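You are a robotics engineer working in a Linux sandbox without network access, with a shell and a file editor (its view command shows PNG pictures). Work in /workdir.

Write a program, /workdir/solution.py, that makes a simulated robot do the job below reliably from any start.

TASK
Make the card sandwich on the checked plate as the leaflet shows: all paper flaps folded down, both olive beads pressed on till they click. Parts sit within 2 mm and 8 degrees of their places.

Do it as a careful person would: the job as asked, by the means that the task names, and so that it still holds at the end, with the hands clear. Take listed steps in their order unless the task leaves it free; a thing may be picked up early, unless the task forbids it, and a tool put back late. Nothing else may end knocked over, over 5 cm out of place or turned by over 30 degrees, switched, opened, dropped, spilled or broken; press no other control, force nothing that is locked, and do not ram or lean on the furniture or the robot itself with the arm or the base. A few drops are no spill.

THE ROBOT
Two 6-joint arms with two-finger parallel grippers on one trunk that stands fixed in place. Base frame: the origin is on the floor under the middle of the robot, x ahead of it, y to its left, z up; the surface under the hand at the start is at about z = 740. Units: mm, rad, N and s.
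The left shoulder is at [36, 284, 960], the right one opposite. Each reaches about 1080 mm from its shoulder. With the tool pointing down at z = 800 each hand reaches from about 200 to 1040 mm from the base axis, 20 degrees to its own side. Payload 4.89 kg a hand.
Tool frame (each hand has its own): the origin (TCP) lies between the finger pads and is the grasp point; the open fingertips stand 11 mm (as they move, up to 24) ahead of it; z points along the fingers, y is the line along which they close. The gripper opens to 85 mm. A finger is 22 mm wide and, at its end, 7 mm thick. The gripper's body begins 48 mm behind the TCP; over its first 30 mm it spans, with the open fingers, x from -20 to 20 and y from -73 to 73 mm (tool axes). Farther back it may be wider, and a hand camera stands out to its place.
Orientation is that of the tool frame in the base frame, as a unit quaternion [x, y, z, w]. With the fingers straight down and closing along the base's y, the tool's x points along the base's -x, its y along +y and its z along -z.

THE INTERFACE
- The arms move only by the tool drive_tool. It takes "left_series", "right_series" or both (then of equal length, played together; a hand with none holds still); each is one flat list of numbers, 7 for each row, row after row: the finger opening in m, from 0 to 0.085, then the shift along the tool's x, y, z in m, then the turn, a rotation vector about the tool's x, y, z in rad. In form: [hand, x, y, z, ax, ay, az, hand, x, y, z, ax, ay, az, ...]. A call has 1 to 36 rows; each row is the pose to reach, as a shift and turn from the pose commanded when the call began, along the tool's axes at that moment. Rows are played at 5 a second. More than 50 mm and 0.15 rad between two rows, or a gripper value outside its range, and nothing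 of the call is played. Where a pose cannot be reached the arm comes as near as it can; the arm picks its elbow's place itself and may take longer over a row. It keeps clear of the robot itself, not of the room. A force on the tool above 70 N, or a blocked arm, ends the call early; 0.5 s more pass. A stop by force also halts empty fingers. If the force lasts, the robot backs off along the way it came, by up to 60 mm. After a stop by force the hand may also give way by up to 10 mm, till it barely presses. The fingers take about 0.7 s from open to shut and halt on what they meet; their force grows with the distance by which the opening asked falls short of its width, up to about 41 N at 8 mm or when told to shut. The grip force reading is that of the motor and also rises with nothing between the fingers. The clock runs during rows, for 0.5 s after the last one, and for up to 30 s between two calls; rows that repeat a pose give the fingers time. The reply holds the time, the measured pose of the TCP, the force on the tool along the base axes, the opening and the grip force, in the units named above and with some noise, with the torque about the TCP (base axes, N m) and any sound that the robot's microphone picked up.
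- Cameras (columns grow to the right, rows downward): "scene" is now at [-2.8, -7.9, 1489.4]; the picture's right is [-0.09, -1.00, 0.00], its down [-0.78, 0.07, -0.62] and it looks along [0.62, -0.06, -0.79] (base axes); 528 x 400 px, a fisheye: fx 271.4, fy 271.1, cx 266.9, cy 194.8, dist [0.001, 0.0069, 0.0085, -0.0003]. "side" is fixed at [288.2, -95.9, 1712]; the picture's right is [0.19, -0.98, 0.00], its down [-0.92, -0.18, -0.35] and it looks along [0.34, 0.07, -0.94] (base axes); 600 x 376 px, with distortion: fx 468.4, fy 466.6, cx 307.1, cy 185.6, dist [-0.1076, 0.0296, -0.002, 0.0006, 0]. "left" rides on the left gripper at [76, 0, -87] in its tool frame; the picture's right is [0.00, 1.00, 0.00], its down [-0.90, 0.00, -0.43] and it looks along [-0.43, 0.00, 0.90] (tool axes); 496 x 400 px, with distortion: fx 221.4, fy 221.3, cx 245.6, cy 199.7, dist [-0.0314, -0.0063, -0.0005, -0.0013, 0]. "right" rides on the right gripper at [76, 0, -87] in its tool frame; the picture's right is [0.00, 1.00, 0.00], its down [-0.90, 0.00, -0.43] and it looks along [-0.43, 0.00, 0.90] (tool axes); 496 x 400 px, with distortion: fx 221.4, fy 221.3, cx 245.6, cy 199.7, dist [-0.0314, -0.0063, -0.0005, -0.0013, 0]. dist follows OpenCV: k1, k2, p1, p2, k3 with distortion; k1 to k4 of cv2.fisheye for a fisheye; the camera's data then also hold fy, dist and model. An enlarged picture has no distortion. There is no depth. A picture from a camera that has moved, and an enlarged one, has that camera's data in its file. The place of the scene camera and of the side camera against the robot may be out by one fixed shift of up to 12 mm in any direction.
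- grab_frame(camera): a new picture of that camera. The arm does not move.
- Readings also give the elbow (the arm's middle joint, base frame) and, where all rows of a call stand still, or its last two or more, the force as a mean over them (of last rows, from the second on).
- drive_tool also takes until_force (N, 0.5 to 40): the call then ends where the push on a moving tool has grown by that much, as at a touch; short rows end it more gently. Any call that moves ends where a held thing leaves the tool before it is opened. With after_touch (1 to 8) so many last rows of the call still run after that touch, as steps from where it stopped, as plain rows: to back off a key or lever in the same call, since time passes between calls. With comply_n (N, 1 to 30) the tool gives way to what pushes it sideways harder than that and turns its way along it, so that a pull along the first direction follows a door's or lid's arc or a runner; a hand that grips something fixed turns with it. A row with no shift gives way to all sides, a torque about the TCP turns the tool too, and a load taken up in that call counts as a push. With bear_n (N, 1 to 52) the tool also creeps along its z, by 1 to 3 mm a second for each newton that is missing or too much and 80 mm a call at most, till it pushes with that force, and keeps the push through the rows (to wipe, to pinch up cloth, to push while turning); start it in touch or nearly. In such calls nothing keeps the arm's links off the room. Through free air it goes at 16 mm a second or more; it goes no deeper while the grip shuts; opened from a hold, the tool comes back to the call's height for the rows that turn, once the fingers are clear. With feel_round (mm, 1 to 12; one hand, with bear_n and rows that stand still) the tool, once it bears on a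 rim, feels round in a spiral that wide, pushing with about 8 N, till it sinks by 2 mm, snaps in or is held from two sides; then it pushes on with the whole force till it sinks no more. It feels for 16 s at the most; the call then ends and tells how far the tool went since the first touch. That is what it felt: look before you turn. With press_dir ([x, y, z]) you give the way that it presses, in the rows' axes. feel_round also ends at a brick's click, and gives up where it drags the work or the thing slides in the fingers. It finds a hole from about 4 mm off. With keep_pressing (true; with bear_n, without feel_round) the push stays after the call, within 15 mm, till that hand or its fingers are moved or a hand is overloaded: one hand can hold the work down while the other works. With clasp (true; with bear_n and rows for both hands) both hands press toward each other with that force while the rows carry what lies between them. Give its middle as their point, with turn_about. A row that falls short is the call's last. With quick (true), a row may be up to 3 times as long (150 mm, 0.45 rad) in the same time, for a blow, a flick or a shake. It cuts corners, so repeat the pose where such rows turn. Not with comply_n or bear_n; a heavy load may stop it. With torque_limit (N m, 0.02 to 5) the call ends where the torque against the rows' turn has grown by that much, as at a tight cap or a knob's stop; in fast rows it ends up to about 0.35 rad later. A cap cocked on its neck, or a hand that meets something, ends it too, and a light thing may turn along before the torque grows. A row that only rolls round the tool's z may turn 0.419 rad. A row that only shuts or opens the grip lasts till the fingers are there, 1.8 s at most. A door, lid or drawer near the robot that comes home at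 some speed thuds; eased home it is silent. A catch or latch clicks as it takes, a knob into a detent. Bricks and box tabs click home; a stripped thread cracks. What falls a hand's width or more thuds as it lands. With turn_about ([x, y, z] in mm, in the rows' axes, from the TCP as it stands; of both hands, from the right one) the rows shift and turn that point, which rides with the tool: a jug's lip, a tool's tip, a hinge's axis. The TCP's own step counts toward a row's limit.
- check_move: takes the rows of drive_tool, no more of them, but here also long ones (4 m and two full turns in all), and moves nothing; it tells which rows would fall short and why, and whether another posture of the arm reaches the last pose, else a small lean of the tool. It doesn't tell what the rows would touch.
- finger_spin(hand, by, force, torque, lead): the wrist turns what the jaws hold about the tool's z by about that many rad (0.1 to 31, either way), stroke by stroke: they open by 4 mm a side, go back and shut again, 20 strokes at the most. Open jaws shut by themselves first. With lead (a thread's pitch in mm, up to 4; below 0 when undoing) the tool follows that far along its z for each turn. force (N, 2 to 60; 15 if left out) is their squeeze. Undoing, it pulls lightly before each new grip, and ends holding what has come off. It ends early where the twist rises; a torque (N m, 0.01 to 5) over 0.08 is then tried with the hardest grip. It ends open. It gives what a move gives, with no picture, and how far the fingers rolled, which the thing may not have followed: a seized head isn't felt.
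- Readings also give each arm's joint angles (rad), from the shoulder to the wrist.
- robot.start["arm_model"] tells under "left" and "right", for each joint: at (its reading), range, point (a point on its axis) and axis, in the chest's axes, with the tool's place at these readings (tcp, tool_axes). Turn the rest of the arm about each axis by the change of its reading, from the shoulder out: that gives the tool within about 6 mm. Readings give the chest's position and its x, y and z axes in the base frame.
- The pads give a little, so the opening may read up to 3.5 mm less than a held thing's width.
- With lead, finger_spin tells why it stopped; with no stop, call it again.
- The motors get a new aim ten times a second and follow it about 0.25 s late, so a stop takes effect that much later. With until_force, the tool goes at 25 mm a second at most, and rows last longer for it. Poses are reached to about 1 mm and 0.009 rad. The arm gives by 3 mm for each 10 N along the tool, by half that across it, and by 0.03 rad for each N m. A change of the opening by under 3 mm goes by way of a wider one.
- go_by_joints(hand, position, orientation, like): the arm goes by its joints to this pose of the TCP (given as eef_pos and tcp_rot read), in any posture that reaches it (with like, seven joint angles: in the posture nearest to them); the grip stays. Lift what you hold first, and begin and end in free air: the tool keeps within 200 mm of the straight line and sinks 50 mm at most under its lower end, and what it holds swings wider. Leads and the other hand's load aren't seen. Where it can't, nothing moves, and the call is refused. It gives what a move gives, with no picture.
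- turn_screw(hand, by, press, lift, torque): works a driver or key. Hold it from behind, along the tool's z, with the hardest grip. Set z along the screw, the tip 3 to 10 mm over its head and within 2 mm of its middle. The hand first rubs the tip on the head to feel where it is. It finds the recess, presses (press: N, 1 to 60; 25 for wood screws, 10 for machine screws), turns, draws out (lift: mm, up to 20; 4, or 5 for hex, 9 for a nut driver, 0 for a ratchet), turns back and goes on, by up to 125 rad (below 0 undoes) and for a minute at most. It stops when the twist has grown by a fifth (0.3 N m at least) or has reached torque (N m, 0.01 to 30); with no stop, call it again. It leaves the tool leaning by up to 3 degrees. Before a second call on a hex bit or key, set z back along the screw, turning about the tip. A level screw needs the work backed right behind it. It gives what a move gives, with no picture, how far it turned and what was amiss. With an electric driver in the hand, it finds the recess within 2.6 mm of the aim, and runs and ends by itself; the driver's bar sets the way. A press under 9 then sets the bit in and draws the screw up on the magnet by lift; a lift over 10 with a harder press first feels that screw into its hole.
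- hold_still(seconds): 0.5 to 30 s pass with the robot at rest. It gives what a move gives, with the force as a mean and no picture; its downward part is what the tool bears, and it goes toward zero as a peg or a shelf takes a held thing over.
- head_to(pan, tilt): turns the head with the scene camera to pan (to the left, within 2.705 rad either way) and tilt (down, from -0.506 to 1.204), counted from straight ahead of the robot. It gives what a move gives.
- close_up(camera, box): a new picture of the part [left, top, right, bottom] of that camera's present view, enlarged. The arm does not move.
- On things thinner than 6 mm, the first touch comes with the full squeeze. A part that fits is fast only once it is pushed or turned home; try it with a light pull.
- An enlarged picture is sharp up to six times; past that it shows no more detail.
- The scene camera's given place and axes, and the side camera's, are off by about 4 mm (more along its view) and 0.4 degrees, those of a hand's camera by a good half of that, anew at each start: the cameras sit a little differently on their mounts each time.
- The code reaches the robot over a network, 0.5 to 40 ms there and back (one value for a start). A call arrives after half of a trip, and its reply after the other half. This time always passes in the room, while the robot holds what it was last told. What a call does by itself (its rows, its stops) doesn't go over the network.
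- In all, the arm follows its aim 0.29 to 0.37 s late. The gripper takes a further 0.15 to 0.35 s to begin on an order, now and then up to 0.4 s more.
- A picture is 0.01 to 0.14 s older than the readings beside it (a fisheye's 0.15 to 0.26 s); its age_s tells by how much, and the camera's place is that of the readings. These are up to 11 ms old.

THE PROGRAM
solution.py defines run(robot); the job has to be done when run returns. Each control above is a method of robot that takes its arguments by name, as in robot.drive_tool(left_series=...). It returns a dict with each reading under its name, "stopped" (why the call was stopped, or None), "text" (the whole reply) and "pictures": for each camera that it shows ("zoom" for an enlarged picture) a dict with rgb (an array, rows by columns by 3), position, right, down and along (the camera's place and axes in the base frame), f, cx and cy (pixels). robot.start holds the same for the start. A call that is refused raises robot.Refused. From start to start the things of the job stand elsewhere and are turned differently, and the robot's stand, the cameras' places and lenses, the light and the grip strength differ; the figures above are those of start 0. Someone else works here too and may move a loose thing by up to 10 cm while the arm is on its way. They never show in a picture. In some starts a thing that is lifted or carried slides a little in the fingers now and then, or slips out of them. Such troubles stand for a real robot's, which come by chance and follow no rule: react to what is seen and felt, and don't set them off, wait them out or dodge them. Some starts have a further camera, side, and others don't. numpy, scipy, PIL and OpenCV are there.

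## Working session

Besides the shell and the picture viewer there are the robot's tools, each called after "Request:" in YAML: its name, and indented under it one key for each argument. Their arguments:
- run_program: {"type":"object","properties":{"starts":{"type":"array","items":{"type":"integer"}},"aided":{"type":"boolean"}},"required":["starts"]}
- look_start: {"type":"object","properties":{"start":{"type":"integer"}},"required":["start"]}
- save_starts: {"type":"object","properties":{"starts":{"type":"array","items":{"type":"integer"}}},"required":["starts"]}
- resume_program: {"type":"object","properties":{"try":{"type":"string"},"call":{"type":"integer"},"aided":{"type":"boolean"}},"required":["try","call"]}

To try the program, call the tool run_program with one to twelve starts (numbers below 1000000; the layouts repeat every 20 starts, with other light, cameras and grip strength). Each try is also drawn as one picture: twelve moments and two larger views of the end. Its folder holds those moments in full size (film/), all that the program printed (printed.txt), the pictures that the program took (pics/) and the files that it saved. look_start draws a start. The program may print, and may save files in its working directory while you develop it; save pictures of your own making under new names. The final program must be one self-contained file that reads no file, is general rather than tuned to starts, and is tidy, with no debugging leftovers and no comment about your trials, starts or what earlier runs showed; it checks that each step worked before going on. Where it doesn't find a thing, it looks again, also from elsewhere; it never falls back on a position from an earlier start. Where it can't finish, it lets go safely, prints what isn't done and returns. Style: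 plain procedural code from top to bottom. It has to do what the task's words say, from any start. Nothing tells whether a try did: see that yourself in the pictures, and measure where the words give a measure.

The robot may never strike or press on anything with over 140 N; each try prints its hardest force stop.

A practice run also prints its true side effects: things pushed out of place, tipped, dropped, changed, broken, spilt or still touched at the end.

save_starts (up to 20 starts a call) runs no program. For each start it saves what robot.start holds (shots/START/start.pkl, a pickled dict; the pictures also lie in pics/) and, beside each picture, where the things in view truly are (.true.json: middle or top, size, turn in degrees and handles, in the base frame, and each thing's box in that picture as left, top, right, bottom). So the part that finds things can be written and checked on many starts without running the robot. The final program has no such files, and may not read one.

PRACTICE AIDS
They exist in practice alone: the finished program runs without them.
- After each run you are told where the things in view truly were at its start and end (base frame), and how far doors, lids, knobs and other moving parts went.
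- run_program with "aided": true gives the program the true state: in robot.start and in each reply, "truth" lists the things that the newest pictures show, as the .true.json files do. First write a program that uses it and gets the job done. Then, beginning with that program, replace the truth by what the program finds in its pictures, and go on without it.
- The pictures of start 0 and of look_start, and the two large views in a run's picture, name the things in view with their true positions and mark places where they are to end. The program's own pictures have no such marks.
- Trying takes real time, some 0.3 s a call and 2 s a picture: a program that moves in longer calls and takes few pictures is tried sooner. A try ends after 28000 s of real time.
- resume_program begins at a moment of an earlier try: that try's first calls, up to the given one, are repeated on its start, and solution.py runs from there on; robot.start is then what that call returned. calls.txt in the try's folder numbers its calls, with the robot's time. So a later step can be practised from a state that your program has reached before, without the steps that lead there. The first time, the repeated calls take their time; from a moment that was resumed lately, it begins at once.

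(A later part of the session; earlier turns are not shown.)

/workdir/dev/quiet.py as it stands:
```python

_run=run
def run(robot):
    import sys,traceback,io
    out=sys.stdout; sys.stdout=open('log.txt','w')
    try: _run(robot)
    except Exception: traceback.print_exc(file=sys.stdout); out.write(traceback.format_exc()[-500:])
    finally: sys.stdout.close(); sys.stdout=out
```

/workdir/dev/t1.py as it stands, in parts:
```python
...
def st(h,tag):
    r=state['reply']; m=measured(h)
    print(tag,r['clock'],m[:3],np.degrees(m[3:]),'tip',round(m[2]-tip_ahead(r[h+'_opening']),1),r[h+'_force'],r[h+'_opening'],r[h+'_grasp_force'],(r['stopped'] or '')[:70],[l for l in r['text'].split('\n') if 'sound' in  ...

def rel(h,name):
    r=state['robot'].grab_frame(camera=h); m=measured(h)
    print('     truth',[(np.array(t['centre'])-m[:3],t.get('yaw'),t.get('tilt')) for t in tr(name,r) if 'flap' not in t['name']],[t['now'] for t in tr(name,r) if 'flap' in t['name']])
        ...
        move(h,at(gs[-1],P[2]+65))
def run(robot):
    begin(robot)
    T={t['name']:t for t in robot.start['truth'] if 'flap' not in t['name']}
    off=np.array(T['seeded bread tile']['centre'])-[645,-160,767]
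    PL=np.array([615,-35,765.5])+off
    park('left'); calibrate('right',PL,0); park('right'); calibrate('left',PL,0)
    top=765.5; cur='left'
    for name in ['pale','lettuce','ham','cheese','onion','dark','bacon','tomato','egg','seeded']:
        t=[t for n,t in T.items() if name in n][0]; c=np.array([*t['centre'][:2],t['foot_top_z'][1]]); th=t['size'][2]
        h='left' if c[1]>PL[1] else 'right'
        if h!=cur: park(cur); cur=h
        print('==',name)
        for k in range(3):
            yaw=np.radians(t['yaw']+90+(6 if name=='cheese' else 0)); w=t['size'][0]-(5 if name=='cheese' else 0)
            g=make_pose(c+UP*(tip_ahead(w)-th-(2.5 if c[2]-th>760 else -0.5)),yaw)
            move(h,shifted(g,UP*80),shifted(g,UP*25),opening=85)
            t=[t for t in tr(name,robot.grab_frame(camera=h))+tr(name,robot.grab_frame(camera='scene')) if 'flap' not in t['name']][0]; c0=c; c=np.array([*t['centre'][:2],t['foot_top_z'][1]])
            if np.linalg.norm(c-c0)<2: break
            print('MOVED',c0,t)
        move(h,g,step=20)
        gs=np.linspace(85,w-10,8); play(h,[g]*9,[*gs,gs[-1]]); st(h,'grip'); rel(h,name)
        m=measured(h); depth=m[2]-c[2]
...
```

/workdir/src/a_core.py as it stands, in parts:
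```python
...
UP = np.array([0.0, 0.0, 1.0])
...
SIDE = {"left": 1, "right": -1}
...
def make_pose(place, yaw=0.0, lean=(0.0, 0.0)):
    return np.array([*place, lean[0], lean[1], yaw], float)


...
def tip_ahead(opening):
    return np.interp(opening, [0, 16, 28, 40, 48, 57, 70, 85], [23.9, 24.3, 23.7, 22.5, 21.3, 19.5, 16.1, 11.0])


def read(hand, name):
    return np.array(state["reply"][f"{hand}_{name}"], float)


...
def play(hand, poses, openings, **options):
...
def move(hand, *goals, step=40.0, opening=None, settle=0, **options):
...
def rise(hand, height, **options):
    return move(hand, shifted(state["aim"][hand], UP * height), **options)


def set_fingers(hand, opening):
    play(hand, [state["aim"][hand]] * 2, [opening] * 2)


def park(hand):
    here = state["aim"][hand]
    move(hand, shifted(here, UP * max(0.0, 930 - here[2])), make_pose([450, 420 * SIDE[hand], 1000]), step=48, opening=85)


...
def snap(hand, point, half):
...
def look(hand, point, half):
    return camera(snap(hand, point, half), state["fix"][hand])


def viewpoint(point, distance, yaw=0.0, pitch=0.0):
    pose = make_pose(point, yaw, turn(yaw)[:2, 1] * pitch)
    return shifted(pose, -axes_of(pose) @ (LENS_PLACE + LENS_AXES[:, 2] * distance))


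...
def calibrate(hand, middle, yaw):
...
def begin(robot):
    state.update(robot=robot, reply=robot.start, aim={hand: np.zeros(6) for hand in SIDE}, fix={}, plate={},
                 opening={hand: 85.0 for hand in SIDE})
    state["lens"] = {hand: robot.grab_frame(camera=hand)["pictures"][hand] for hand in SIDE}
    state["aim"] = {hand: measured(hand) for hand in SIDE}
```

Request:
run_program:
  starts: [0,1,2,3]
  aided: true

```text
start 0: the program ran to its end; ended at 308 s after 227 calls; force stops 0; side effects: none; picture: runs/008_start0/film.png
truly, at the start (base frame, mm): pale bread tile middle [557.0, 115.0, 767.0], turned -90.0 degrees; punched lettuce card middle [733.0, -265.0, 766.0], turned -86.0 degrees; punched ham card middle [733.0, 195.0, 766.0], turned -96.0 degrees; punched cheese card middle [733.0, -160.0, 766.0], turned -82.0 degrees; punched onion card middle [645.0, -265.0, 766.0], turned -93.0 degrees; dark bread tile middle [557.0, -185.0, 767.0], turned -90.0 degrees; punched bacon card middle [645.0, 90.0, 766.0], turned -86.0 degrees; punched tomato card middle [733.0, 90.0, 766.0], turned -96.0 degrees; punched egg card middle [645.0, 195.0, 766.0], turned -82.0 degrees; seeded bread tile middle [645.0, -160.0, 767.0], turned -90.0 degrees; olive bead middle [626.0, 281.0, 750.0], turned 24.0 degrees; olive bead middle [487.0, -132.0, 750.0], turned 170.0 degrees; dark bread tile right flap middle [557.0, -216.0, 775.0], turned to 67.0 degrees (shut 180.0, open 0.0); dark bread tile near flap middle [524.0, -185.0, 775.0], turned to 60.0 degrees (shut 180.0, open 0.0); dark bread tile far flap middle [590.0, -185.0, 775.0], turned to 64.0 degrees (shut 180.0, open 0.0); dark bread tile left flap middle [557.0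, -154.0, 775.0], turned to 70.0 degrees (shut 180.0, open 0.0)
truly, at the end (base frame, mm): pale bread tile middle [615.0, -35.0, 769.0], turned -90.0 degrees; punched lettuce card middle [615.0, -35.0, 774.0], turned -89.0 degrees; punched ham card middle [616.0, -35.0, 777.0], turned -90.0 degrees; punched cheese card middle [615.0, -35.0, 780.0], turned -90.0 degrees; punched onion card middle [615.0, -35.0, 783.0], turned -90.0 degrees; dark bread tile middle [615.0, -35.0, 788.0], turned -90.0 degrees; punched bacon card middle [615.0, -35.0, 793.0], turned -90.0 degrees; punched tomato card middle [615.0, -36.0, 796.0], turned -90.0 degrees; punched egg card middle [615.0, -36.0, 799.0], turned -90.0 degrees; seeded bread tile middle [615.0, -35.0, 804.0], turned -90.0 degrees; olive bead middle [604.0, -24.0, 819.0], turned 21.0 degrees; olive bead middle [626.0, -46.0, 819.0], turned 159.0 degrees; dark bread tile far flap middle [640.0, -35.0, 791.0], turned to 180.0 degrees (shut 180.0, open 0.0); dark bread tile right flap middle [615.0, -58.0, 791.0], turned to 180.0 degrees (shut 180.0, open 0.0); dark bread tile left flap middle [615.0, -11.0, 791.0], turned to 180.0 degrees (shut 180.0, open 0.0); dark bread tile near flap middle [590.0, -35.0, 791.0], turned to 180.0 degrees (shut 180.0, open 0.0)
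truly, parts that move: dark bread tile right flap turns from 180 (shut) to 0 (open) degrees: 67 at the start, 67 to 180 on the way, 180 at the end; dark bread tile near flap turns from 180 (shut) to 0 (open) degrees: 60 at the start, 60 to 180 on the way, 180 at the end; dark bread tile far flap turns from 180 (shut) to 0 (open) degrees: 64 at the start, 64 to 180 on the way, 180 at the end; dark bread tile left flap turns from 180 (shut) to 0 (open) degrees: 70 at the start, 69.9 to 180 on the way, 180 at the end; pale bread tile right flap turns from 180 (shut) to 0 (open) degrees: 67 at the start, 67 to 180 on the way, 180 at the end; pale bread tile far flap turns from 180 (shut) to 0 (open) degrees: 64 at the start, 64 to 180 on the way, 180 at the end; pale bread tile near flap turns from 180 (shut) to 0 (open) degrees: 60 at the start, 60 to 180 on the way, 180 at the end; pale bread tile left flap turns from 180 (shut) to 0 (open) degrees: 70 at the start, 70 to 180 on the way, 180 at the end

start 1: the program ran to its end; ended at 296 s after 225 calls; force stops 0; side effects: none; picture: runs/008_start1/film.png
truly, at the start (base frame, mm): pale bread tile middle [607.0, 115.0, 767.0], turned -90.0 degrees; punched lettuce card middle [783.0, -265.0, 766.0], turned -86.0 degrees; punched ham card middle [783.0, 195.0, 766.0], turned -96.0 degrees; punched cheese card middle [783.0, -160.0, 766.0], turned -82.0 degrees; punched onion card middle [695.0, -265.0, 766.0], turned -93.0 degrees; dark bread tile middle [607.0, -185.0, 767.0], turned -90.0 degrees; punched bacon card middle [695.0, 90.0, 766.0], turned -86.0 degrees; punched tomato card middle [783.0, 90.0, 766.0], turned -96.0 degrees; punched egg card middle [695.0, 195.0, 766.0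], turned -82.0 degrees; seeded bread tile middle [695.0, -160.0, 767.0], turned -90.0 degrees; olive bead middle [542.0, -57.0, 750.0], turned -31.0 degrees; olive bead middle [821.0, -83.0, 762.0], turned -173.0 degrees; dark bread tile right flap middle [607.0, -216.0, 775.0], turned to 67.0 degrees (shut 180.0, open 0.0); dark bread tile far flap middle [640.0, -185.0, 775.0], turned to 64.0 degrees (shut 180.0, open 0.0); dark bread tile near flap middle [574.0, -185.0, 775.0], turned to 60.0 degrees (shut 180.0, open 0.0); dark bread tile left flap middle [607.0, -154.0, 775.0], turned to 70.0 degrees (shut 180.0, open 0.0)
truly, at the end (base frame, mm): pale bread tile middle [664.0, -35.0, 769.0], turned -91.0 degrees; punched lettuce card middle [664.0, -36.0, 774.0], turned -91.0 degrees; punched ham card middle [664.0, -36.0, 777.0], turned -91.0 degrees; punched cheese card middle [664.0, -36.0, 780.0], turned -91.0 degrees; punched onion card middle [664.0, -35.0, 783.0], turned -91.0 degrees; dark bread tile middle [664.0, -35.0, 788.0], turned -91.0 degrees; punched bacon card middle [664.0, -35.0, 793.0], turned -91.0 degrees; punched tomato card middle [664.0, -35.0, 796.0], turned -90.0 degrees; punched egg card middle [664.0, -35.0, 799.0], turned -91.0 degrees; seeded bread tile middle [664.0, -35.0, 804.0], turned -91.0 degrees; olive bead middle [653.0, -24.0, 819.0], turned -24.0 degrees; olive bead middle [675.0, -47.0, 819.0], turned -162.0 degrees; dark bread tile right flap middle [664.0, -59.0, 791.0], turned to 180.0 degrees (shut 180.0, open 0.0); dark bread tile far flap middle [690.0, -35.0, 791.0], turned to 180.0 degrees (shut 180.0, open 0.0); dark bread tile left flap middle [665.0, -11.0, 791.0], turned to 180.0 degrees (shut 180.0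, open 0.0); dark bread tile near flap middle [639.0, -35.0, 791.0], turned to 180.0 degrees (shut 180.0, open 0.0)
truly, parts that move: dark bread tile right flap turns from 180 (shut) to 0 (open) degrees: 67 at the start, 66.9 to 180 on the way, 180 at the end; dark bread tile far flap turns from 180 (shut) to 0 (open) degrees: 64 at the start, 64 to 180 on the way, 180 at the end; dark bread tile near flap turns from 180 (shut) to 0 (open) degrees: 60 at the start, 60 to 180 on the way, 180 at the end; dark bread tile left flap turns from 180 (shut) to 0 (open) degrees: 70 at the start, 69.9 to 180 on the way, 180 at the end; pale bread tile right flap turns from 180 (shut) to 0 (open) degrees: 67 at the start, 67 to 180 on the way, 180 at the end; pale bread tile far flap turns from 180 (shut) to 0 (open) degrees: 64 at the start, 64 to 180 on the way, 180 at the end; pale bread tile near flap turns from 180 (shut) to 0 (open) degrees: 60 at the start, 60 to 180 on the way, 180 at the end; pale bread tile left flap turns from 180 (shut) to 0 (open) degrees: 70 at the start, 70 to 180 on the way, 180 at the end

start 2: the program ran to its end; ended at 308 s after 226 calls; force stops 0; side effects: none; picture: runs/008_start2/film.png
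truly, at the start (base frame, mm): pale bread tile middle [657.0, 65.0, 767.0], turned -90.0 degrees; punched lettuce card middle [833.0, -315.0, 766.0], turned -86.0 degrees; punched ham card middle [833.0, 145.0, 766.0], turned -96.0 degrees; punched cheese card middle [833.0, -210.0, 766.0], turned -82.0 degrees; punched onion card middle [745.0, -315.0, 766.0], turned -93.0 degrees; dark bread tile middle [657.0, -235.0, 767.0], turned -90.0 degrees; punched bacon card middle [745.0, 40.0, 766.0], turned -86.0 degrees; punched tomato card middle [833.0, 40.0, 766.0], turned -96.0 degrees; punched egg card middle [745.0, 145.0, 766.0], turned -82.0 degrees; seeded bread tile middle [745.0, -210.0, 767.0], turned -90.0 degrees; olive bead middle [888.0, 67.0, 750.0], turned 56.0 degrees; olive bead middle [807.0, -71.0, 762.0], turned 54.0 degrees; dark bread tile near flap middle [624.0, -235.0, 775.0], turned to 60.0 degrees (shut 180.0, open 0.0); dark bread tile right flap middle [657.0, -266.0, 775.0], turned to 67.0 degrees (shut 180.0, open 0.0); pale bread tile near flap middle [624.0, 65.0, 775.0], turned to 60.0 degrees (shut 180.0, open 0.0); pale bread tile left flap middle [657.0, 95.0, 775.0], turned to 70.0 degrees (shut 180.0, open 0.0)
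truly, at the end (base frame, mm): pale bread tile middle [715.0, -85.0, 769.0], turned -90.0 degrees; punched lettuce card middle [714.0, -85.0, 774.0], turned -90.0 degrees; punched ham card middle [714.0, -85.0, 777.0], turned -90.0 degrees; punched cheese card middle [715.0, -86.0, 780.0], turned -90.0 degrees; punched onion card middle [715.0, -86.0, 783.0], turned -91.0 degrees; dark bread tile middle [714.0, -85.0, 788.0], turned -90.0 degrees; punched bacon card middle [715.0, -85.0, 793.0], turned -89.0 degrees; punched tomato card middle [715.0, -85.0, 796.0], turned -90.0 degrees; punched egg card middle [714.0, -85.0, 799.0], turned -90.0 degrees; seeded bread tile middle [714.0, -86.0, 804.0], turned -90.0 degrees; olive bead middle [704.0, -74.0, 819.0], turned 68.0 degrees; olive bead middle [726.0, -96.0, 819.0], turned 67.0 degrees; dark bread tile right flap middle [714.0, -109.0, 791.0], turned to 180.0 degrees (shut 180.0, open 0.0); dark bread tile far flap middle [739.0, -85.0, 791.0], turned to 180.0 degrees (shut 180.0, open 0.0); dark bread tile near flap middle [689.0, -85.0, 791.0], turned to 180.0 degrees (shut 180.0, open 0.0); pale bread tile right flap middle [715.0, -108.0, 772.0], turned to 180.0 degrees (shut 180.0, open 0.0)
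truly, parts that move: dark bread tile near flap turns from 180 (shut) to 0 (open) degrees: 60 at the start, 60 to 180 on the way, 180 at the end; dark bread tile right flap turns from 180 (shut) to 0 (open) degrees: 67 at the start, 66.9 to 180 on the way, 180 at the end; pale bread tile near flap turns from 180 (shut) to 0 (open) degrees: 60 at the start, 60 to 180 on the way, 180 at the end; pale bread tile left flap turns from 180 (shut) to 0 (open) degrees: 70 at the start, 70 to 180 on the way, 180 at the end; dark bread tile left flap turns from 180 (shut) to 0 (open) degrees: 70 at the start, 69.9 to 180 on the way, 180 at the end; dark bread tile far flap turns from 180 (shut) to 0 (open) degrees: 64 at the start, 64 to 180 on the way, 180 at the end; pale bread tile right flap turns from 180 (shut) to 0 (open) degrees: 67 at the start, 67 to 180 on the way, 180 at the end; pale bread tile far flap turns from 180 (shut) to 0 (open) degrees: 64 at the start, 64 to 180 on the way, 180 at the end

start 3: the program ran to its end; ended at 293 s after 226 calls; force stops 0; side effects: none; picture: runs/008_start3/film.png
truly, at the start (base frame, mm): pale bread tile middle [507.0, 215.0, 767.0], turned -90.0 degrees; punched lettuce card middle [683.0, -165.0, 766.0], turned -86.0 degrees; punched ham card middle [683.0, 295.0, 766.0], turned -96.0 degrees; punched cheese card middle [683.0, -60.0, 766.0], turned -82.0 degrees; punched onion card middle [595.0, -165.0, 766.0], turned -93.0 degrees; dark bread tile middle [507.0, -85.0, 767.0], turned -90.0 degrees; punched bacon card middle [595.0, 190.0, 766.0], turned -86.0 degrees; punched tomato card middle [683.0, 190.0, 766.0], turned -96.0 degrees; punched egg card middle [595.0, 295.0,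 766.0], turned -82.0 degrees; seeded bread tile middle [595.0, -60.0, 767.0], turned -90.0 degrees; olive bead middle [428.0, -31.0, 750.0], turned -145.0 degrees; olive bead middle [763.0, 352.0, 750.0], turned -122.0 degrees; dark bread tile right flap middle [507.0, -116.0, 775.0], turned to 67.0 degrees (shut 180.0, open 0.0); yellow napkin middle [681.0, 540.0, 763.0], its own corners [[633.0, 555.0, 740.0], [603.0, 506.0, 792.0], [780.0, 519.0, 768.0], [721.0, 505.0, 740.0]], 20% lying open; dark bread tile far flap middle [539.0, -85.0, 775.0], turned to 64.0 degrees (shut 180.0, open 0.0); dark bread tile near flap middle [474.0, -85.0, 775.0], turned to 60.0 degrees (shut 180.0, open 0.0)
truly, at the end (base frame, mm): pale bread tile middle [566.0, 65.0, 769.0], turned -90.0 degrees; punched lettuce card middle [566.0, 64.0, 774.0], turned -90.0 degrees; punched ham card middle [565.0, 65.0, 777.0], turned -90.0 degrees; punched cheese card middle [565.0, 65.0, 780.0], turned -90.0 degrees; punched onion card middle [565.0, 65.0, 783.0], turned -90.0 degrees; dark bread tile middle [566.0, 65.0, 788.0], turned -90.0 degrees; punched bacon card middle [565.0, 64.0, 793.0], turned -90.0 degrees; punched tomato card middle [565.0, 65.0, 796.0], turned -90.0 degrees; punched egg card middle [566.0, 65.0, 799.0], turned -91.0 degrees; seeded bread tile middle [565.0, 65.0, 804.0], turned -90.0 degrees; olive bead middle [554.0, 76.0, 819.0], turned -158.0 degrees; olive bead middle [576.0, 54.0, 819.0], turned -113.0 degrees; dark bread tile right flap middle [566.0, 41.0, 791.0], turned to 180.0 degrees (shut 180.0, open 0.0); dark bread tile far flap middle [591.0, 65.0, 791.0], turned to 180.0 degrees (shut 180.0, open 0.0); dark bread tile left flap middle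 [566.0, 89.0, 791.0], turned to 180.0 degrees (shut 180.0, open 0.0); dark bread tile near flap middle [541.0, 65.0, 791.0], turned to 180.0 degrees (shut 180.0, open 0.0)
truly, parts that move: dark bread tile right flap turns from 180 (shut) to 0 (open) degrees: 67 at the start, 66.9 to 180 on the way, 180 at the end; dark bread tile far flap turns from 180 (shut) to 0 (open) degrees: 64 at the start, 64 to 180 on the way, 180 at the end; dark bread tile near flap turns from 180 (shut) to 0 (open) degrees: 60 at the start, 60 to 180 on the way, 180 at the end; pale bread tile left flap turns from 180 (shut) to 0 (open) degrees: 70 at the start, 70 to 180 on the way, 180 at the end; pale bread tile near flap turns from 180 (shut) to 0 (open) degrees: 60 at the start, 60 to 180 on the way, 180 at the end; pale bread tile far flap turns from 180 (shut) to 0 (open) degrees: 64 at the start, 64 to 180 on the way, 180 at the end; dark bread tile left flap turns from 180 (shut) to 0 (open) degrees: 70 at the start, 69.9 to 180 on the way, 180 at the end; pale bread tile right flap turns from 180 (shut) to 0 (open) degrees: 67 at the start, 67 to 180 on the way, 180 at the end
```

```bash
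cd /workdir; grep -h -E "MOVED|calib" runs/008*/log.txt; grep -E "==|in hand|truth|down" runs/008_start0/log.txt | head -50 | sed 's/array//g; s/stopped in row.*/STOP/' | cut -c1-110 | grep -v down | paste - - - - | tr -s ' '; tail -14 runs/008_start0/log.txt | cut -c1-200; grep -E "touch|push" runs/008_start0/log.txt | head -8 | cut -c1-220; grep -h "in hand" runs/008_start[123]/log.txt | cut -d']' -f1,2 | tr -s ' '| paste - - -; grep -h "^down" runs/008*/log.txt | grep -c stopped
```

```text
calib right [ -1.76  -0.79  -0.2   -0.     0.    -0.01  -0.   615.36 -34.88 765.51   0.     0.03] 0.077
calib left [  2.93  -0.66  -1.13   0.    -0.    -0.     0.   615.14 -34.79 765.11  -0.    -0.  ] 0.067
calib right [ -1.5   -2.5    2.27  -0.     0.     0.    -0.   665.09 -34.81 765.88   0.    -0.  ] 0.091
calib left [  0.74   0.51  -3.62   0.     0.    -0.01   0.   665.13 -34.61 765.27   0.     0.  ] 0.068
calib right [ -0.57   1.38  -5.72   0.     0.    -0.     0.   715.01 -84.99 765.8   -0.     0.03] 0.081
calib left [  1.34   1.85   0.11   0.    -0.     0.     0.   715.07 -85.03 765.85   0.     0.  ] 0.077
calib right [ -2.37  -1.44   2.2   -0.     0.    -0.01   0.   565.17  64.78 765.92   0.     0.04] 0.064
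calib left [  2.09  -1.81  -3.56   0.     0.    -0.    -0.   565.07  64.79 764.81  -0.     0.02] 0.055
== pale	 truth [(([ 0.4, -0.2, -14.7]), -90.0, 0)] [174.8, 93.2, 60.0, 64.0]	 truth [(([ 0.8, 0.6, -14.9]), -90.0, 0)] [180.0, 95.1, 60.0, 64.0]	in hand [ 0.2 0.4 -0. ] [30.83 -0.89] [-0.76 -0.45 65.08]
== lettuce	 truth [(([ 0.4, 0.4, -12. ]), -86.0, 0)] []	 truth [(([ 0.5, 0.3, -11.9]), -90.0, 0)] []	in hand [ 0.7 -0.4 -0. ] [30.97 -0.31] [ 0.82 -0.82 62.39]
== ham	 truth [(([ -0.5, 0.1, -13.3]), -96.0, 1)] []	 truth [(([ -0.7, -0.2, -13.4]), -90.0, 1)] []	in hand [-0.9 0.2 0. ] [30.97 -0.4 ] [-0.36 1.17 61.99]
== cheese	 truth [(([ 0.1, -0.1, -16. ]), -82.0, 0)] []	 truth [(([ 0.6, 0.2, -15.8]), -90.0, 0)] []	in hand [ 0.62 -0.13 -0. ] [30.73 -0.31] [ 1.6 0.51 61.29]
== onion	 truth [(([ -0.8, -0.4, -15.6]), -93.0, 1)] []	 truth [(([ -0.3, -0.5, -16.3]), -90.0, 1)] []	in hand [-0.4 -0.6 -0. ] [31.11 -0.16] [-0.46 -0.11 62.18]
== dark	 truth [(([ -0.5, 0. , -14.2]), -90.0, 0)] [176.4, 92.6, 64.0, 60.1]	 truth [(([ -1. , 0.5, -14.3]), -90.0, 0)] [180.0, 94.6, 64.0, 60.1]	in hand [-0.5 -0.2 0. ] [30.97 -0.31] [-0.9 -0.85 64.59]
== bacon	 truth [(([ -0.3, -0.3, -13.6]), -86.0, 0)] []	 truth [(([ 0.1, 0.2, -14.3]), -90.0, 0)] []	in hand [-0.4 -0.1 0. ] [30.69 -0.05] [-0.64 -0.53 61.59]
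== tomato	 truth [(([ -0.4, -0.4, -15.1]), -96.0, 0)] []	 truth [(([ 0.2, 0.7, -15.1]), -90.0, 1)] []	in hand [-0.5 0.4 -0. ] [30.41 -0.06] [-0.75 -0.42 60.89]
== egg	 truth [(([ 0.5, 0.2, -13.9]), -82.0, 1)] []	 truth [(([ 0.5, -0.1, -13.7]), -91.0, 1)] []	in hand [ 0.6 -0. 0. ] [30.55 -1.19] [-0.01 -0.19 62.69]
== seeded	 truth [(([ 0. , 0.6, -14.3]), -90.0, 1)] []	 truth [(([ -0.4, 0.8, -13.6]), -90.0, 1)] []	in hand [ 0.3 0.1 -0. ] [31.11 -0.56] [ 0.32 0.2 64.79]
     truth [(array([-22.7,  22.2, -17.2]), 21.0, 0), (array([ -0.7,   0.2, -17.2]), 168.0, 0)] []
push 300.1 [626.6 -46.2 836.2] [ 0.11 -0.23  0.  ] tip 811.9 [-0.9, -0.5, 2.9] 15.5 41.1  []
push 301.0 [626.6 -46.2 836.2] [ 0.   -0.23  0.  ] tip 811.9 [0.0, -1.7, 7.2] 15.3 40.0  []
push 301.9 [626.6 -46.2 836.1] [ 0.   -0.34  0.  ] tip 811.8 [-2.0, -0.7, 11.9] 15.3 40.3  []
push 302.8 [626.6 -46.2 836.1] [ 0.11 -0.34  0.  ] tip 811.8 [-2.5, -1.4, 13.7] 15.8 39.6  []
push 303.6 [626.7 -46.2 835.9] [ 0.   -0.46  0.  ] tip 811.6 [-2.8, -1.7, 15.4] 15.8 39.8  []
push 304.5 [626.5 -46.3 835.8] [ 0.11 -0.23  0.  ] tip 811.5 [-4.4, -2.8, 19.8] 15.8 39.7  []
push 305.4 [627.1 -46.3 834.8] [ 0.11 -0.23  0.  ] tip 810.5 [-4.0, -3.7, 19.6] 15.8 39.9  []
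     truth [(array([-23.1,  22.3, -15.8]), 21.0, 0), (array([ -1.1,   0.3, -15.8]), 159.0, 0)] []
ght joints allow a turn about the tool's z of: [2.618, -3.316]
chest position: [-0.4, 0.1, 960.0]
chest axes: [[1.0, 0.0, 0.0005], [0.0, 1.0, 0.0], [-0.0005, 0.0, 1.0]]
head pan, tilt: [-0.094, 0.904]
     truth [(array([-22. ,  21.1, -44.7]), 21.0, 0), (array([  0. ,  -0.9, -44.7]), 159.0, 0)] []
touch 272.5 [604.1 -24.  836.1] [ 0.   -0.   -0.34] tip 811.8 [0.7, 0.6, 0.1] 15.7 41.0 stopped in row 17 (left hand): the force on the tool changed by as muc ['heard: snap']
push 273.4 [604.1 -24.  836.1] [ 0.   -0.   -0.34] tip 811.8 [-0.2, -0.3, 2.7] 15.7 40.2  []
push 274.3 [604.1 -24.  836.1] [ 0.   -0.   -0.34] tip 811.8 [-1.6, 1.3, 7.7] 15.7 40.4  []
push 275.1 [604.2 -24.  836. ] [-0.11  0.   -0.34] tip 811.7 [-1.6, 2.0, 9.3] 15.7 40.6  []
push 276.0 [604.3 -24.1 835.9] [-0.   -0.11 -0.34] tip 811.6 [-1.8, 2.7, 12.0] 15.7 40.7  []
push 276.9 [604.4 -24.1 835.9] [-0.   -0.23 -0.34] tip 811.6 [-3.0, 2.6, 14.7] 15.7 41.2  []
push 277.8 [604.4 -24.1 835.7] [-0.   -0.23 -0.34] tip 811.4 [-4.4, 3.1, 18.7] 15.7 40.7  []
push 278.7 [604.7 -24.4 835.3] [-0.11 -0.11 -0.34] tip 811.0 [-4.1, 3.0, 20.9] 15.7 40.7  []
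in hand [-1.1 0.2 0. ] [30.97 -0.18	in hand [ 0.1 -0. 0. ] [30.97 -0.32	in hand [-1.1 0.2 -0. ] [31.25 0.22
in hand [ 0.6 0.06 -0. ] [30.99 0.37	in hand [ 0.7 0.4 -0. ] [31.25 0.43	in hand [ 0.7 0.1 -0. ] [30.83 0.17
in hand [ 0.3 0.1 -0. ] [30.83 0.19	in hand [ 0.2 0.2 -0. ] [30.55 -0.27	in hand [-0.4 0.4 0. ] [30.83 -0.56
in hand [0. 0.3 0. ] [30.97 -0.84	in hand [-0.5 0.7 0. ] [30.83 -0.04	in hand [-0.4 0.2 -0. ] [31.11 0.04
in hand [-0.6 0.5 -0. ] [31.25 -0.3 	in hand [1.16 0.43 0. ] [31.14 0.12	in hand [0.2 0.1 0. ] [31.54 0.07
in hand [ 0.1 0.1 -0. ] [31.11 -0.59	in hand [ 0.2 0.5 -0. ] [31.25 -0.19	in hand [ 0.4 0.3 -0. ] [31.25 -0.3 
in hand [ 0.4 0.3 -0. ] [31.25 -0.19	in hand [-1. 0.8 0. ] [30.83 -0.37	in hand [-0.6 -0.1 -0. ] [30.69 -0.34
in hand [ 0.3 -0.6 -0. ] [30.97 -0.08	in hand [-0.1 -0.1 0. ] [30.55 -0.72	in hand [ 0.55 -0.44 0. ] [31.27 0.32
in hand [-0.7 -0.8 -0. ] [31.52 7.55	in hand [-0.9 -0.8 -0. ] [31.25 -0.01	in hand [-1.2 0.1 0. ] [30.41 0.53
in hand [-0.5 0.1 0. ] [30.55 -0.61	in hand [-0.8 0.2 -0. ] [30.55 0.15	in hand [-0.1 -0.6 0. ] [30.97 -0.42
16
```

```bash
cd /workdir; grep -h -E "^down|==" runs/008*/log.txt | sed 's/stopped in row.*/STOP/; s/down [0-9.]* //' | paste - - | grep STOP | tr -s ' '; grep -h heard runs/008*/log.txt | sed 's/stopped.*muc//' ; grep -B4 -A1 " 7.55" runs/008_start3/log.txt; head -30 runs/008_start0/calls.txt | tail -8
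python3 - <<'E'
s=open('/workdir/dev/t1.py').read()
s=s[:s.index('def run')]+'''
def run(robot):
    begin(robot); h='left'; c=np.array([557,115,770.]); w=57
    move(h,make_pose(c+UP*80))
    g=make_pose(c+UP*(tip_ahead(w)-6-2.5)); move(h,g); move(h,g)
    for o in (75,70,66,62,58.5,55,51.5,48):
        play(h,[g]*2,[o]*2); st(h,o); rel(h,'pale')
    set_fingers(h,85); park(h)
    h='right'; c=np.array([557,-185,770.]); w=60
    move(h,make_pose(c+UP*80,np.pi/2))
    g=make_pose(c+UP*(tip_ahead(w)-6-2.5),np.pi/2); move(h,g); move(h,g)
    for o in (78,73,69,65,61.5,58,54.5,51):
        play(h,[g]*2,[o]*2); st(h,o); rel(h,'dark')
'''
open('/workdir/dev/t2.py','w').write(s)
E
cat src/a_core.py dev/t2.py dev/quiet.py > solution.py
```

```text
== ham	[666.2 -36.6 823.7] [ 0.11 -0.23 0. ] tip 806.0 [-0.7, -0.7, 0.1] 64.0 38.5 STOP
== cheese	[664.3 -35.5 831.9] [ 0.02 -0.34 5.62] tip 811.8 [0.4, 0.1, -0.6] 53.9 39.2 STOP
== dark	[664.7 -35.5 825.8] [0.11 0.11 0.23] tip 806.5 [-0.3, -0.7, -0.2] 57.9 41.0 STOP
== seeded	[666. -35.1 830. ] [-0.23 -0. 0.92] tip 810.4 [-0.2, -0.5, 0.6] 56.6 40.9 STOP
== pale	[716.9 -86.1 833.4] [-0.23 -0.11 0. ] tip 814.1 [0.0, 0.8, -0.2] 57.6 28.9 STOP
== ham	[715.7 -84.3 793.6] [ 0. -0.11 0.57] tip 775.9 [0.2, -0.3, 0.4] 63.9 29.0 STOP
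== onion	[715.3 -84. 830.7] [-0. -0.11 -0.23] tip 811.0 [0.2, 0.3, 0.2] 56.0 27.6 STOP
== bacon	[714.3 -86.2 823.5] [-0.11 -0. 0.11] tip 806.4 [0.4, 0.5, 0.1] 66.0 29.3 STOP
== seeded	[715.8 -85.1 830.6] [0.23 0.12 0.57] tip 811.1 [-0.3, 0.2, -0.7] 57.0 29.1 STOP
== pale	[565.6 64.8 830.4] [-0.11 -0.12 0.46] tip 811.0 [-0.2, 0.2, -0.4] 57.5 33.5 STOP
== lettuce	[564.3 64. 800.4] [-0.34 -0. 0.46] tip 784.0 [0.3, 0.5, -0.3] 68.7 34.0 STOP
== cheese	[565.2 65.2 831.3] [ 0.12 -0.11 5.84] tip 811.2 [-1.0, 0.2, -0.5] 53.9 32.6 STOP
== onion	[566.4 64.9 828.8] [-0.12 -0.11 -6.88] tip 808.9 [0.6, -0.2, -1.0] 55.2 29.4 STOP
== dark	[565.9 66.1 821. ] [ 0.11 -0. 0. ] tip 801.7 [0.3, -0.3, -0.5] 57.7 33.7 STOP
== tomato	[565.9 64.6 822.4] [ 0.12 -0.11 0.46] tip 803.1 [0.8, 0.6, -0.8] 57.8 33.4 STOP
== seeded	[565.7 65.2 820.6] [-0.11 -0. 0.57] tip 801.1 [0.4, -0.5, 0.3] 56.8 33.3 STOP
touch 272.5 [604.1 -24.  836.1] [ 0.   -0.   -0.34] tip 811.8 [0.7, 0.6, 0.1] 15.7 41.0  ['heard: snap']
touch 299.2 [626.7 -46.2 836.2] [ 0.11 -0.23  0.  ] tip 811.9 [0.0, 0.1, -0.6] 15.5 40.9 stopped in row 17 (right hand): the force on the tool changed by as mu ['heard: snap']
push 267.9 [654.8 -23.1 836.2] [-0.11 -0.11 -0.23] tip 811.9 [-0.9, -3.8, 5.5] 15.4 43.0  ['heard: snap']
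push 288.2 [675.7 -46.4 837.1] [ 0.23 -0.34  0.23] tip 812.8 [0.7, 2.7, 1.2] 15.5 42.3  ['heard: snap']
push 281.8 [704.1 -74.4 835.1] [ 0.   -0.    0.11] tip 810.8 [-1.8, 1.4, 3.3] 15.6 29.8  ['heard: snap']
push 300.8 [725.8 -96.2 835.7] [-0.12 -0.46 -0.46] tip 811.4 [3.8, -1.0, 4.9] 15.8 29.9  ['heard: snap']
touch 256.4 [553.8  76.4 836.3] [ 0.11 -0.11  0.11] tip 812.0 [0.3, -0.4, 1.7] 15.5 35.1 stopped in row 18 (right hand): the force on the tool changed by as mu ['heard: snap']
touch 285.0 [577.1  54.2 835.9] [-0.23 -0.12  0.23] tip 811.6 [1.9, -0.6, -1.4] 15.6 35.0  ['heard: snap']
     truth [(array([ -0.1,  -0.5, -15.6]), -93.0, 0)] []
over 139.2 [564.6  65.9 844.9] [0.34 0.   0.34] tip 825.0 [-0.8, 1.0, -0.7] 55.2 29.8  []
     truth [(array([ -1.6,   0.1, -13.9]), -82.0, 2)] []
   holes [0.79, 0.72, 0.53, 0.42, 0.4]
in hand [-0.7 -0.8 -0. ] [31.52  7.55] [-1.27  0.41 64.37]
down 141.7 [566.4  64.9 828.8] [-0.12 -0.11 -6.88] tip 808.9 [0.6, -0.2, -1.0] 55.2 29.4 stopped in row 6 (right hand): the force on the tool changed by as muc []
23 38.7 s drive_tool
24 38.7 s close_up
25 41.0 s drive_tool
26 41.0 s grab_frame
27 41.0 s grab_frame
28 42.1 s drive_tool
29 45.5 s drive_tool
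30 45.5 s grab_frame
```

Request:
run_program:
  starts: [0]
  aided: true

```text
start 0: the program ran to its end; ended at 36 s after 42 calls; force stops 0; side effects: club rye is still touched; club rye far is still touched; club rye near is still touched; picture: runs/009_start0/film.png
truly, at the start (base frame, mm): pale bread tile middle [557.0, 115.0, 767.0], turned -90.0 degrees; punched lettuce card middle [733.0, -265.0, 766.0], turned -86.0 degrees; punched ham card middle [733.0, 195.0, 766.0], turned -96.0 degrees; punched cheese card middle [733.0, -160.0, 766.0], turned -82.0 degrees; punched onion card middle [645.0, -265.0, 766.0], turned -93.0 degrees; dark bread tile middle [557.0, -185.0, 767.0], turned -90.0 degrees; punched bacon card middle [645.0, 90.0, 766.0], turned -86.0 degrees; punched tomato card middle [733.0, 90.0, 766.0], turned -96.0 degrees; punched egg card middle [645.0, 195.0, 766.0], turned -82.0 degrees; seeded bread tile middle [645.0, -160.0, 767.0], turned -90.0 degrees; olive bead middle [626.0, 281.0, 750.0], turned 24.0 degrees; olive bead middle [487.0, -132.0, 750.0], turned 170.0 degrees; dark bread tile right flap middle [557.0, -216.0, 775.0], turned to 67.0 degrees (shut 180.0, open 0.0); dark bread tile near flap middle [524.0, -185.0, 775.0], turned to 60.0 degrees (shut 180.0, open 0.0); dark bread tile far flap middle [590.0, -185.0, 775.0], turned to 64.0 degrees (shut 180.0, open 0.0); dark bread tile left flap middle [557.0, -154.0, 775.0], turned to 70.0 degrees (shut 180.0, open 0.0)
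truly, at the end (base frame, mm): pale bread tile middle [557.0, 115.0, 767.0], turned -90.0 degrees; punched lettuce card middle [733.0, -265.0, 766.0], turned -86.0 degrees; punched ham card middle [733.0, 195.0, 766.0], turned -96.0 degrees; punched cheese card middle [733.0, -160.0, 766.0], turned -82.0 degrees; punched onion card middle [645.0, -265.0, 766.0], turned -93.0 degrees; dark bread tile middle [557.0, -185.0, 767.0], turned -90.0 degrees; punched bacon card middle [645.0, 90.0, 766.0], turned -86.0 degrees; punched tomato card middle [733.0, 90.0, 766.0], turned -96.0 degrees; punched egg card middle [645.0, 195.0, 766.0], turned -82.0 degrees; seeded bread tile middle [645.0, -160.0, 767.0], turned -90.0 degrees; olive bead middle [626.0, 281.0, 750.0], turned 24.0 degrees; olive bead middle [487.0, -132.0, 750.0], turned 170.0 degrees; dark bread tile far flap middle [587.0, -185.0, 775.0], turned to 92.3 degrees (shut 180.0, open 0.0); dark bread tile near flap middle [527.0, -185.0, 775.0], turned to 92.8 degrees (shut 180.0, open 0.0); dark bread tile right flap middle [557.0, -216.0, 775.0], turned to 67.0 degrees (shut 180.0, open 0.0); dark bread tile left flap middle [557.0, -155.0, 775.0], turned to 69.9 degrees (shut 180.0, open 0.0)
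truly, parts that move: dark bread tile right flap turns from 180 (shut) to 0 (open) degrees: 67 at the start, 67 to 67 on the way, 67 at the end; dark bread tile near flap turns from 180 (shut) to 0 (open) degrees: 60 at the start, 60 to 92.8 on the way, 92.8 at the end; dark bread tile far flap turns from 180 (shut) to 0 (open) degrees: 64 at the start, 64 to 92.3 on the way, 92.3 at the end; dark bread tile left flap turns from 180 (shut) to 0 (open) degrees: 70 at the start, 69.9 to 70 on the way, 69.9 at the end; pale bread tile right flap turns from 180 (shut) to 0 (open) degrees: 67 at the start, 67 to 93 on the way, 93 at the end; pale bread tile left flap turns from 180 (shut) to 0 (open) degrees: 70 at the start, 70 to 180 on the way, 180 at the end; pale bread tile far flap turns from 180 (shut) to 0 (open) degrees: 64 at the start, 64 to 64 on the way, 64 at the end; pale bread tile near flap turns from 180 (shut) to 0 (open) degrees: 60 at the start, 60 to 60 on the way, 60 at the end
```

```bash
cd /workdir; cat runs/009_start0/log.txt | paste - - | sed 's/array//g' | tr -s ' '
```

```text
75 5.6 [557. 114.5 780.3] [ 0. -0. 0.] tip 765.8 [-0.3, -0.1, -0.2] 74.8 0.0 []	 truth [(([ 0. , 0.5, -13.3]), -90.0, 0)] [67.0, 70.0, 64.0, 60.0]
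70 6.9 [556.8 114.4 781.5] [ 0. -0. 0.] tip 765.6 [-0.2, 0.4, 0.4] 70.5 0.0 []	 truth [(([ 0.2, 0.6, -14.5]), -90.0, 0)] [67.0, 70.0, 64.0, 60.0]
66 8.2 [556.7 115.5 781.6] [ 0. -0. 0.] tip 764.6 [0.9, 0.3, 0.0] 66.4 0.1 []	 truth [(([ 0.3, -0.5, -14.6]), -90.0, 0)] [71.0, 68.2, 64.0, 60.0]
62 9.4 [556.6 115.5 780.4] [ 0. -0. 0.] tip 762.2 [0.3, 0.8, 0.7] 62.0 0.1 []	 truth [(([ 0.4, -0.5, -13.4]), -90.0, 0)] [78.4, 80.5, 64.0, 60.0]
58.5 11.2 [557.5 114.8 781. ] [ 0. -0. 0.11] tip 761.8 [0.3, 0.7, 0.4] 58.1 0.1 []	 truth [(([ -0.5, 0.2, -14. ]), -90.0, 0)] [91.0, 89.3, 64.0, 60.0]
55 12.3 [557.5 114.7 781.2] [ 0. -0. 0.] tip 761.9 [0.6, 0.0, -0.2] 57.6 6.8 []	 truth [(([ -0.5, 0.3, -14.2]), -90.0, 0)] [91.2, 91.3, 64.0, 60.0]
51.5 13.8 [556.3 114.6 781.4] [ 0. -0. 0.] tip 762.1 [0.4, 0.4, 0.8] 57.6 22.6 []	 truth [(([ -0.3, 0.4, -14.4]), -90.0, 0)] [92.0, 92.8, 64.0, 60.0]
48 14.9 [557.2 114.6 781.5] [-0.23 -0. 0. ] tip 762.2 [-1.3, -0.2, 2.6] 57.6 39.9 []	 truth [(([ -0.2, 0.4, -14.5]), -90.0, 0)] [175.9, 93.0, 64.0, 60.0]
78 26.3 [ 557.3 -185.2 780.1] [ 0.16 -0. 90. ] tip 766.7 [0.5, -0.1, 0.3] 77.9 0.0 []	 truth [(([ -0.3, 0.2, -13.1]), -90.0, 0)] [67.0, 70.0, 64.0, 60.0]
73 27.4 [ 556.6 -185. 780.2] [-0.32 -0. 90. ] tip 765.1 [-0.4, -0.1, 0.1] 72.8 0.1 []	 truth [(([ 0.4, 0. , -13.2]), -90.0, 0)] [67.0, 70.0, 60.0, 64.0]
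69 28.5 [ 556.6 -185. 780.3] [ 0.16 -0. 90. ] tip 763.9 [0.4, 0.3, 0.0] 68.8 0.1 []	 truth [(([ 0.4, 0. , -13.3]), -90.0, 0)] [67.0, 70.0, 66.8, 72.3]
65 29.6 [ 556.6 -185. 780.3] [ 0.16 -0. 90. ] tip 762.9 [0.1, -0.1, -0.3] 65.1 0.1 []	 truth [(([ 0.4, 0. , -13.3]), -90.0, 0)] [67.0, 77.5, 70.0, 82.9]
61.5 31.3 [ 556.6 -184.9 780.3] [-0.32 -0. 90. ] tip 762.1 [0.4, -0.1, 0.2] 62.1 0.0 []	 truth [(([ 0.4, -0.1, -13.3]), -90.0, 0)] [85.2, 67.0, 90.3, 70.0]
58 33.1 [ 557.1 -185.5 780.7] [ 0.16 -0. 90. ] tip 762.2 [-0.2, 0.0, -0.6] 60.8 8.6 []	 truth [(([ -0.1, 0.5, -13.7]), -90.0, 0)] [91.1, 91.3, 67.0, 70.0]
54.5 34.2 [ 557.2 -185.5 780.6] [ 0.16 -0. 90. ] tip 762.1 [0.0, -0.5, 3.1] 60.8 23.0 []	 truth [(([ -0.2, 0.5, -13.6]), -90.0, 0)] [91.8, 92.0, 67.0, 70.0]
51 35.9 [ 557.2 -185.5 780.6] [ 0. -0. 90.] tip 762.1 [-1.1, -0.1, 2.4] 60.8 39.7 []	 truth [(([ -0.2, 0.5, -13.6]), -90.0, 0)] [92.3, 92.8, 67.0, 69.9]
```

```bash
cd /workdir; python3 - <<'E'
s=open('/workdir/dev/t1.py').read()
s=s[:s.index('def rel')]+'''
def run(robot):
    import pickle
    begin(robot); D={'truth':robot.start['truth'],'survey':{},'cards':[],'beads':[],'plate':{}}
    T={t['name']:t for t in robot.start['truth'] if 'flap' not in t['name']}
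    off=np.array(T['seeded bread tile']['centre'])-[645,-160,767]
    PL=np.array([615,-35,765.5])+off; D['PL']=PL
    park('left'); park('right'); robot.head_to(pan=0,tilt=0.87); robot.hold_still(seconds=0.5)
    D['wide']=robot.grab_frame(camera='scene')['pictures']['scene']
    D['scene']=robot.close_up(camera='scene',box=[164,110,364,290])['pictures']['zoom']
    for h,s in SIDE.items():
        move(h,viewpoint(PL,230,0,0.3),settle=2); D['plate'][h]=snap(h,PL,80)
        calibrate(h,PL,0)
        move(h,make_pose(PL+[-30,s*190,350]),settle=2)
        D['survey'][h]=[look(h,PL+[x,s*y,0],95) for x in(-170,-10,150) for y in (60,260,440)]
        for t in robot.start['truth']:
            c=np.array(t['centre'])
            if 'flap' in t['name'] or 'napkin' in t['name'] or (c[1]-PL[1])*s<0: continue
            if 'bead' in t['name']:
                vs=[]
                for d in ([60,0,110],[10,-60,100],[10,60,100],[0,0,50]):
                    move(h,make_pose(c+d),settle=1); vs.append(look(h,c,22))
                D['beads'].append((h,t,vs))
            else:
                vs=[]
                for d in ([60,0,110],[0,0,45]):
                    move(h,make_pose(c+d),settle=1); vs.append(look(h,c,48))
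                D['cards'].append((h,t,vs))
            rise(h,60)
        park(h)
    pickle.dump(D,open('D.pkl','wb'))
'''
open('/workdir/dev/t2.py','w').write(s)
E
cat src/a_core.py dev/t2.py dev/quiet.py > solution.py
```

```text
(no output)
```

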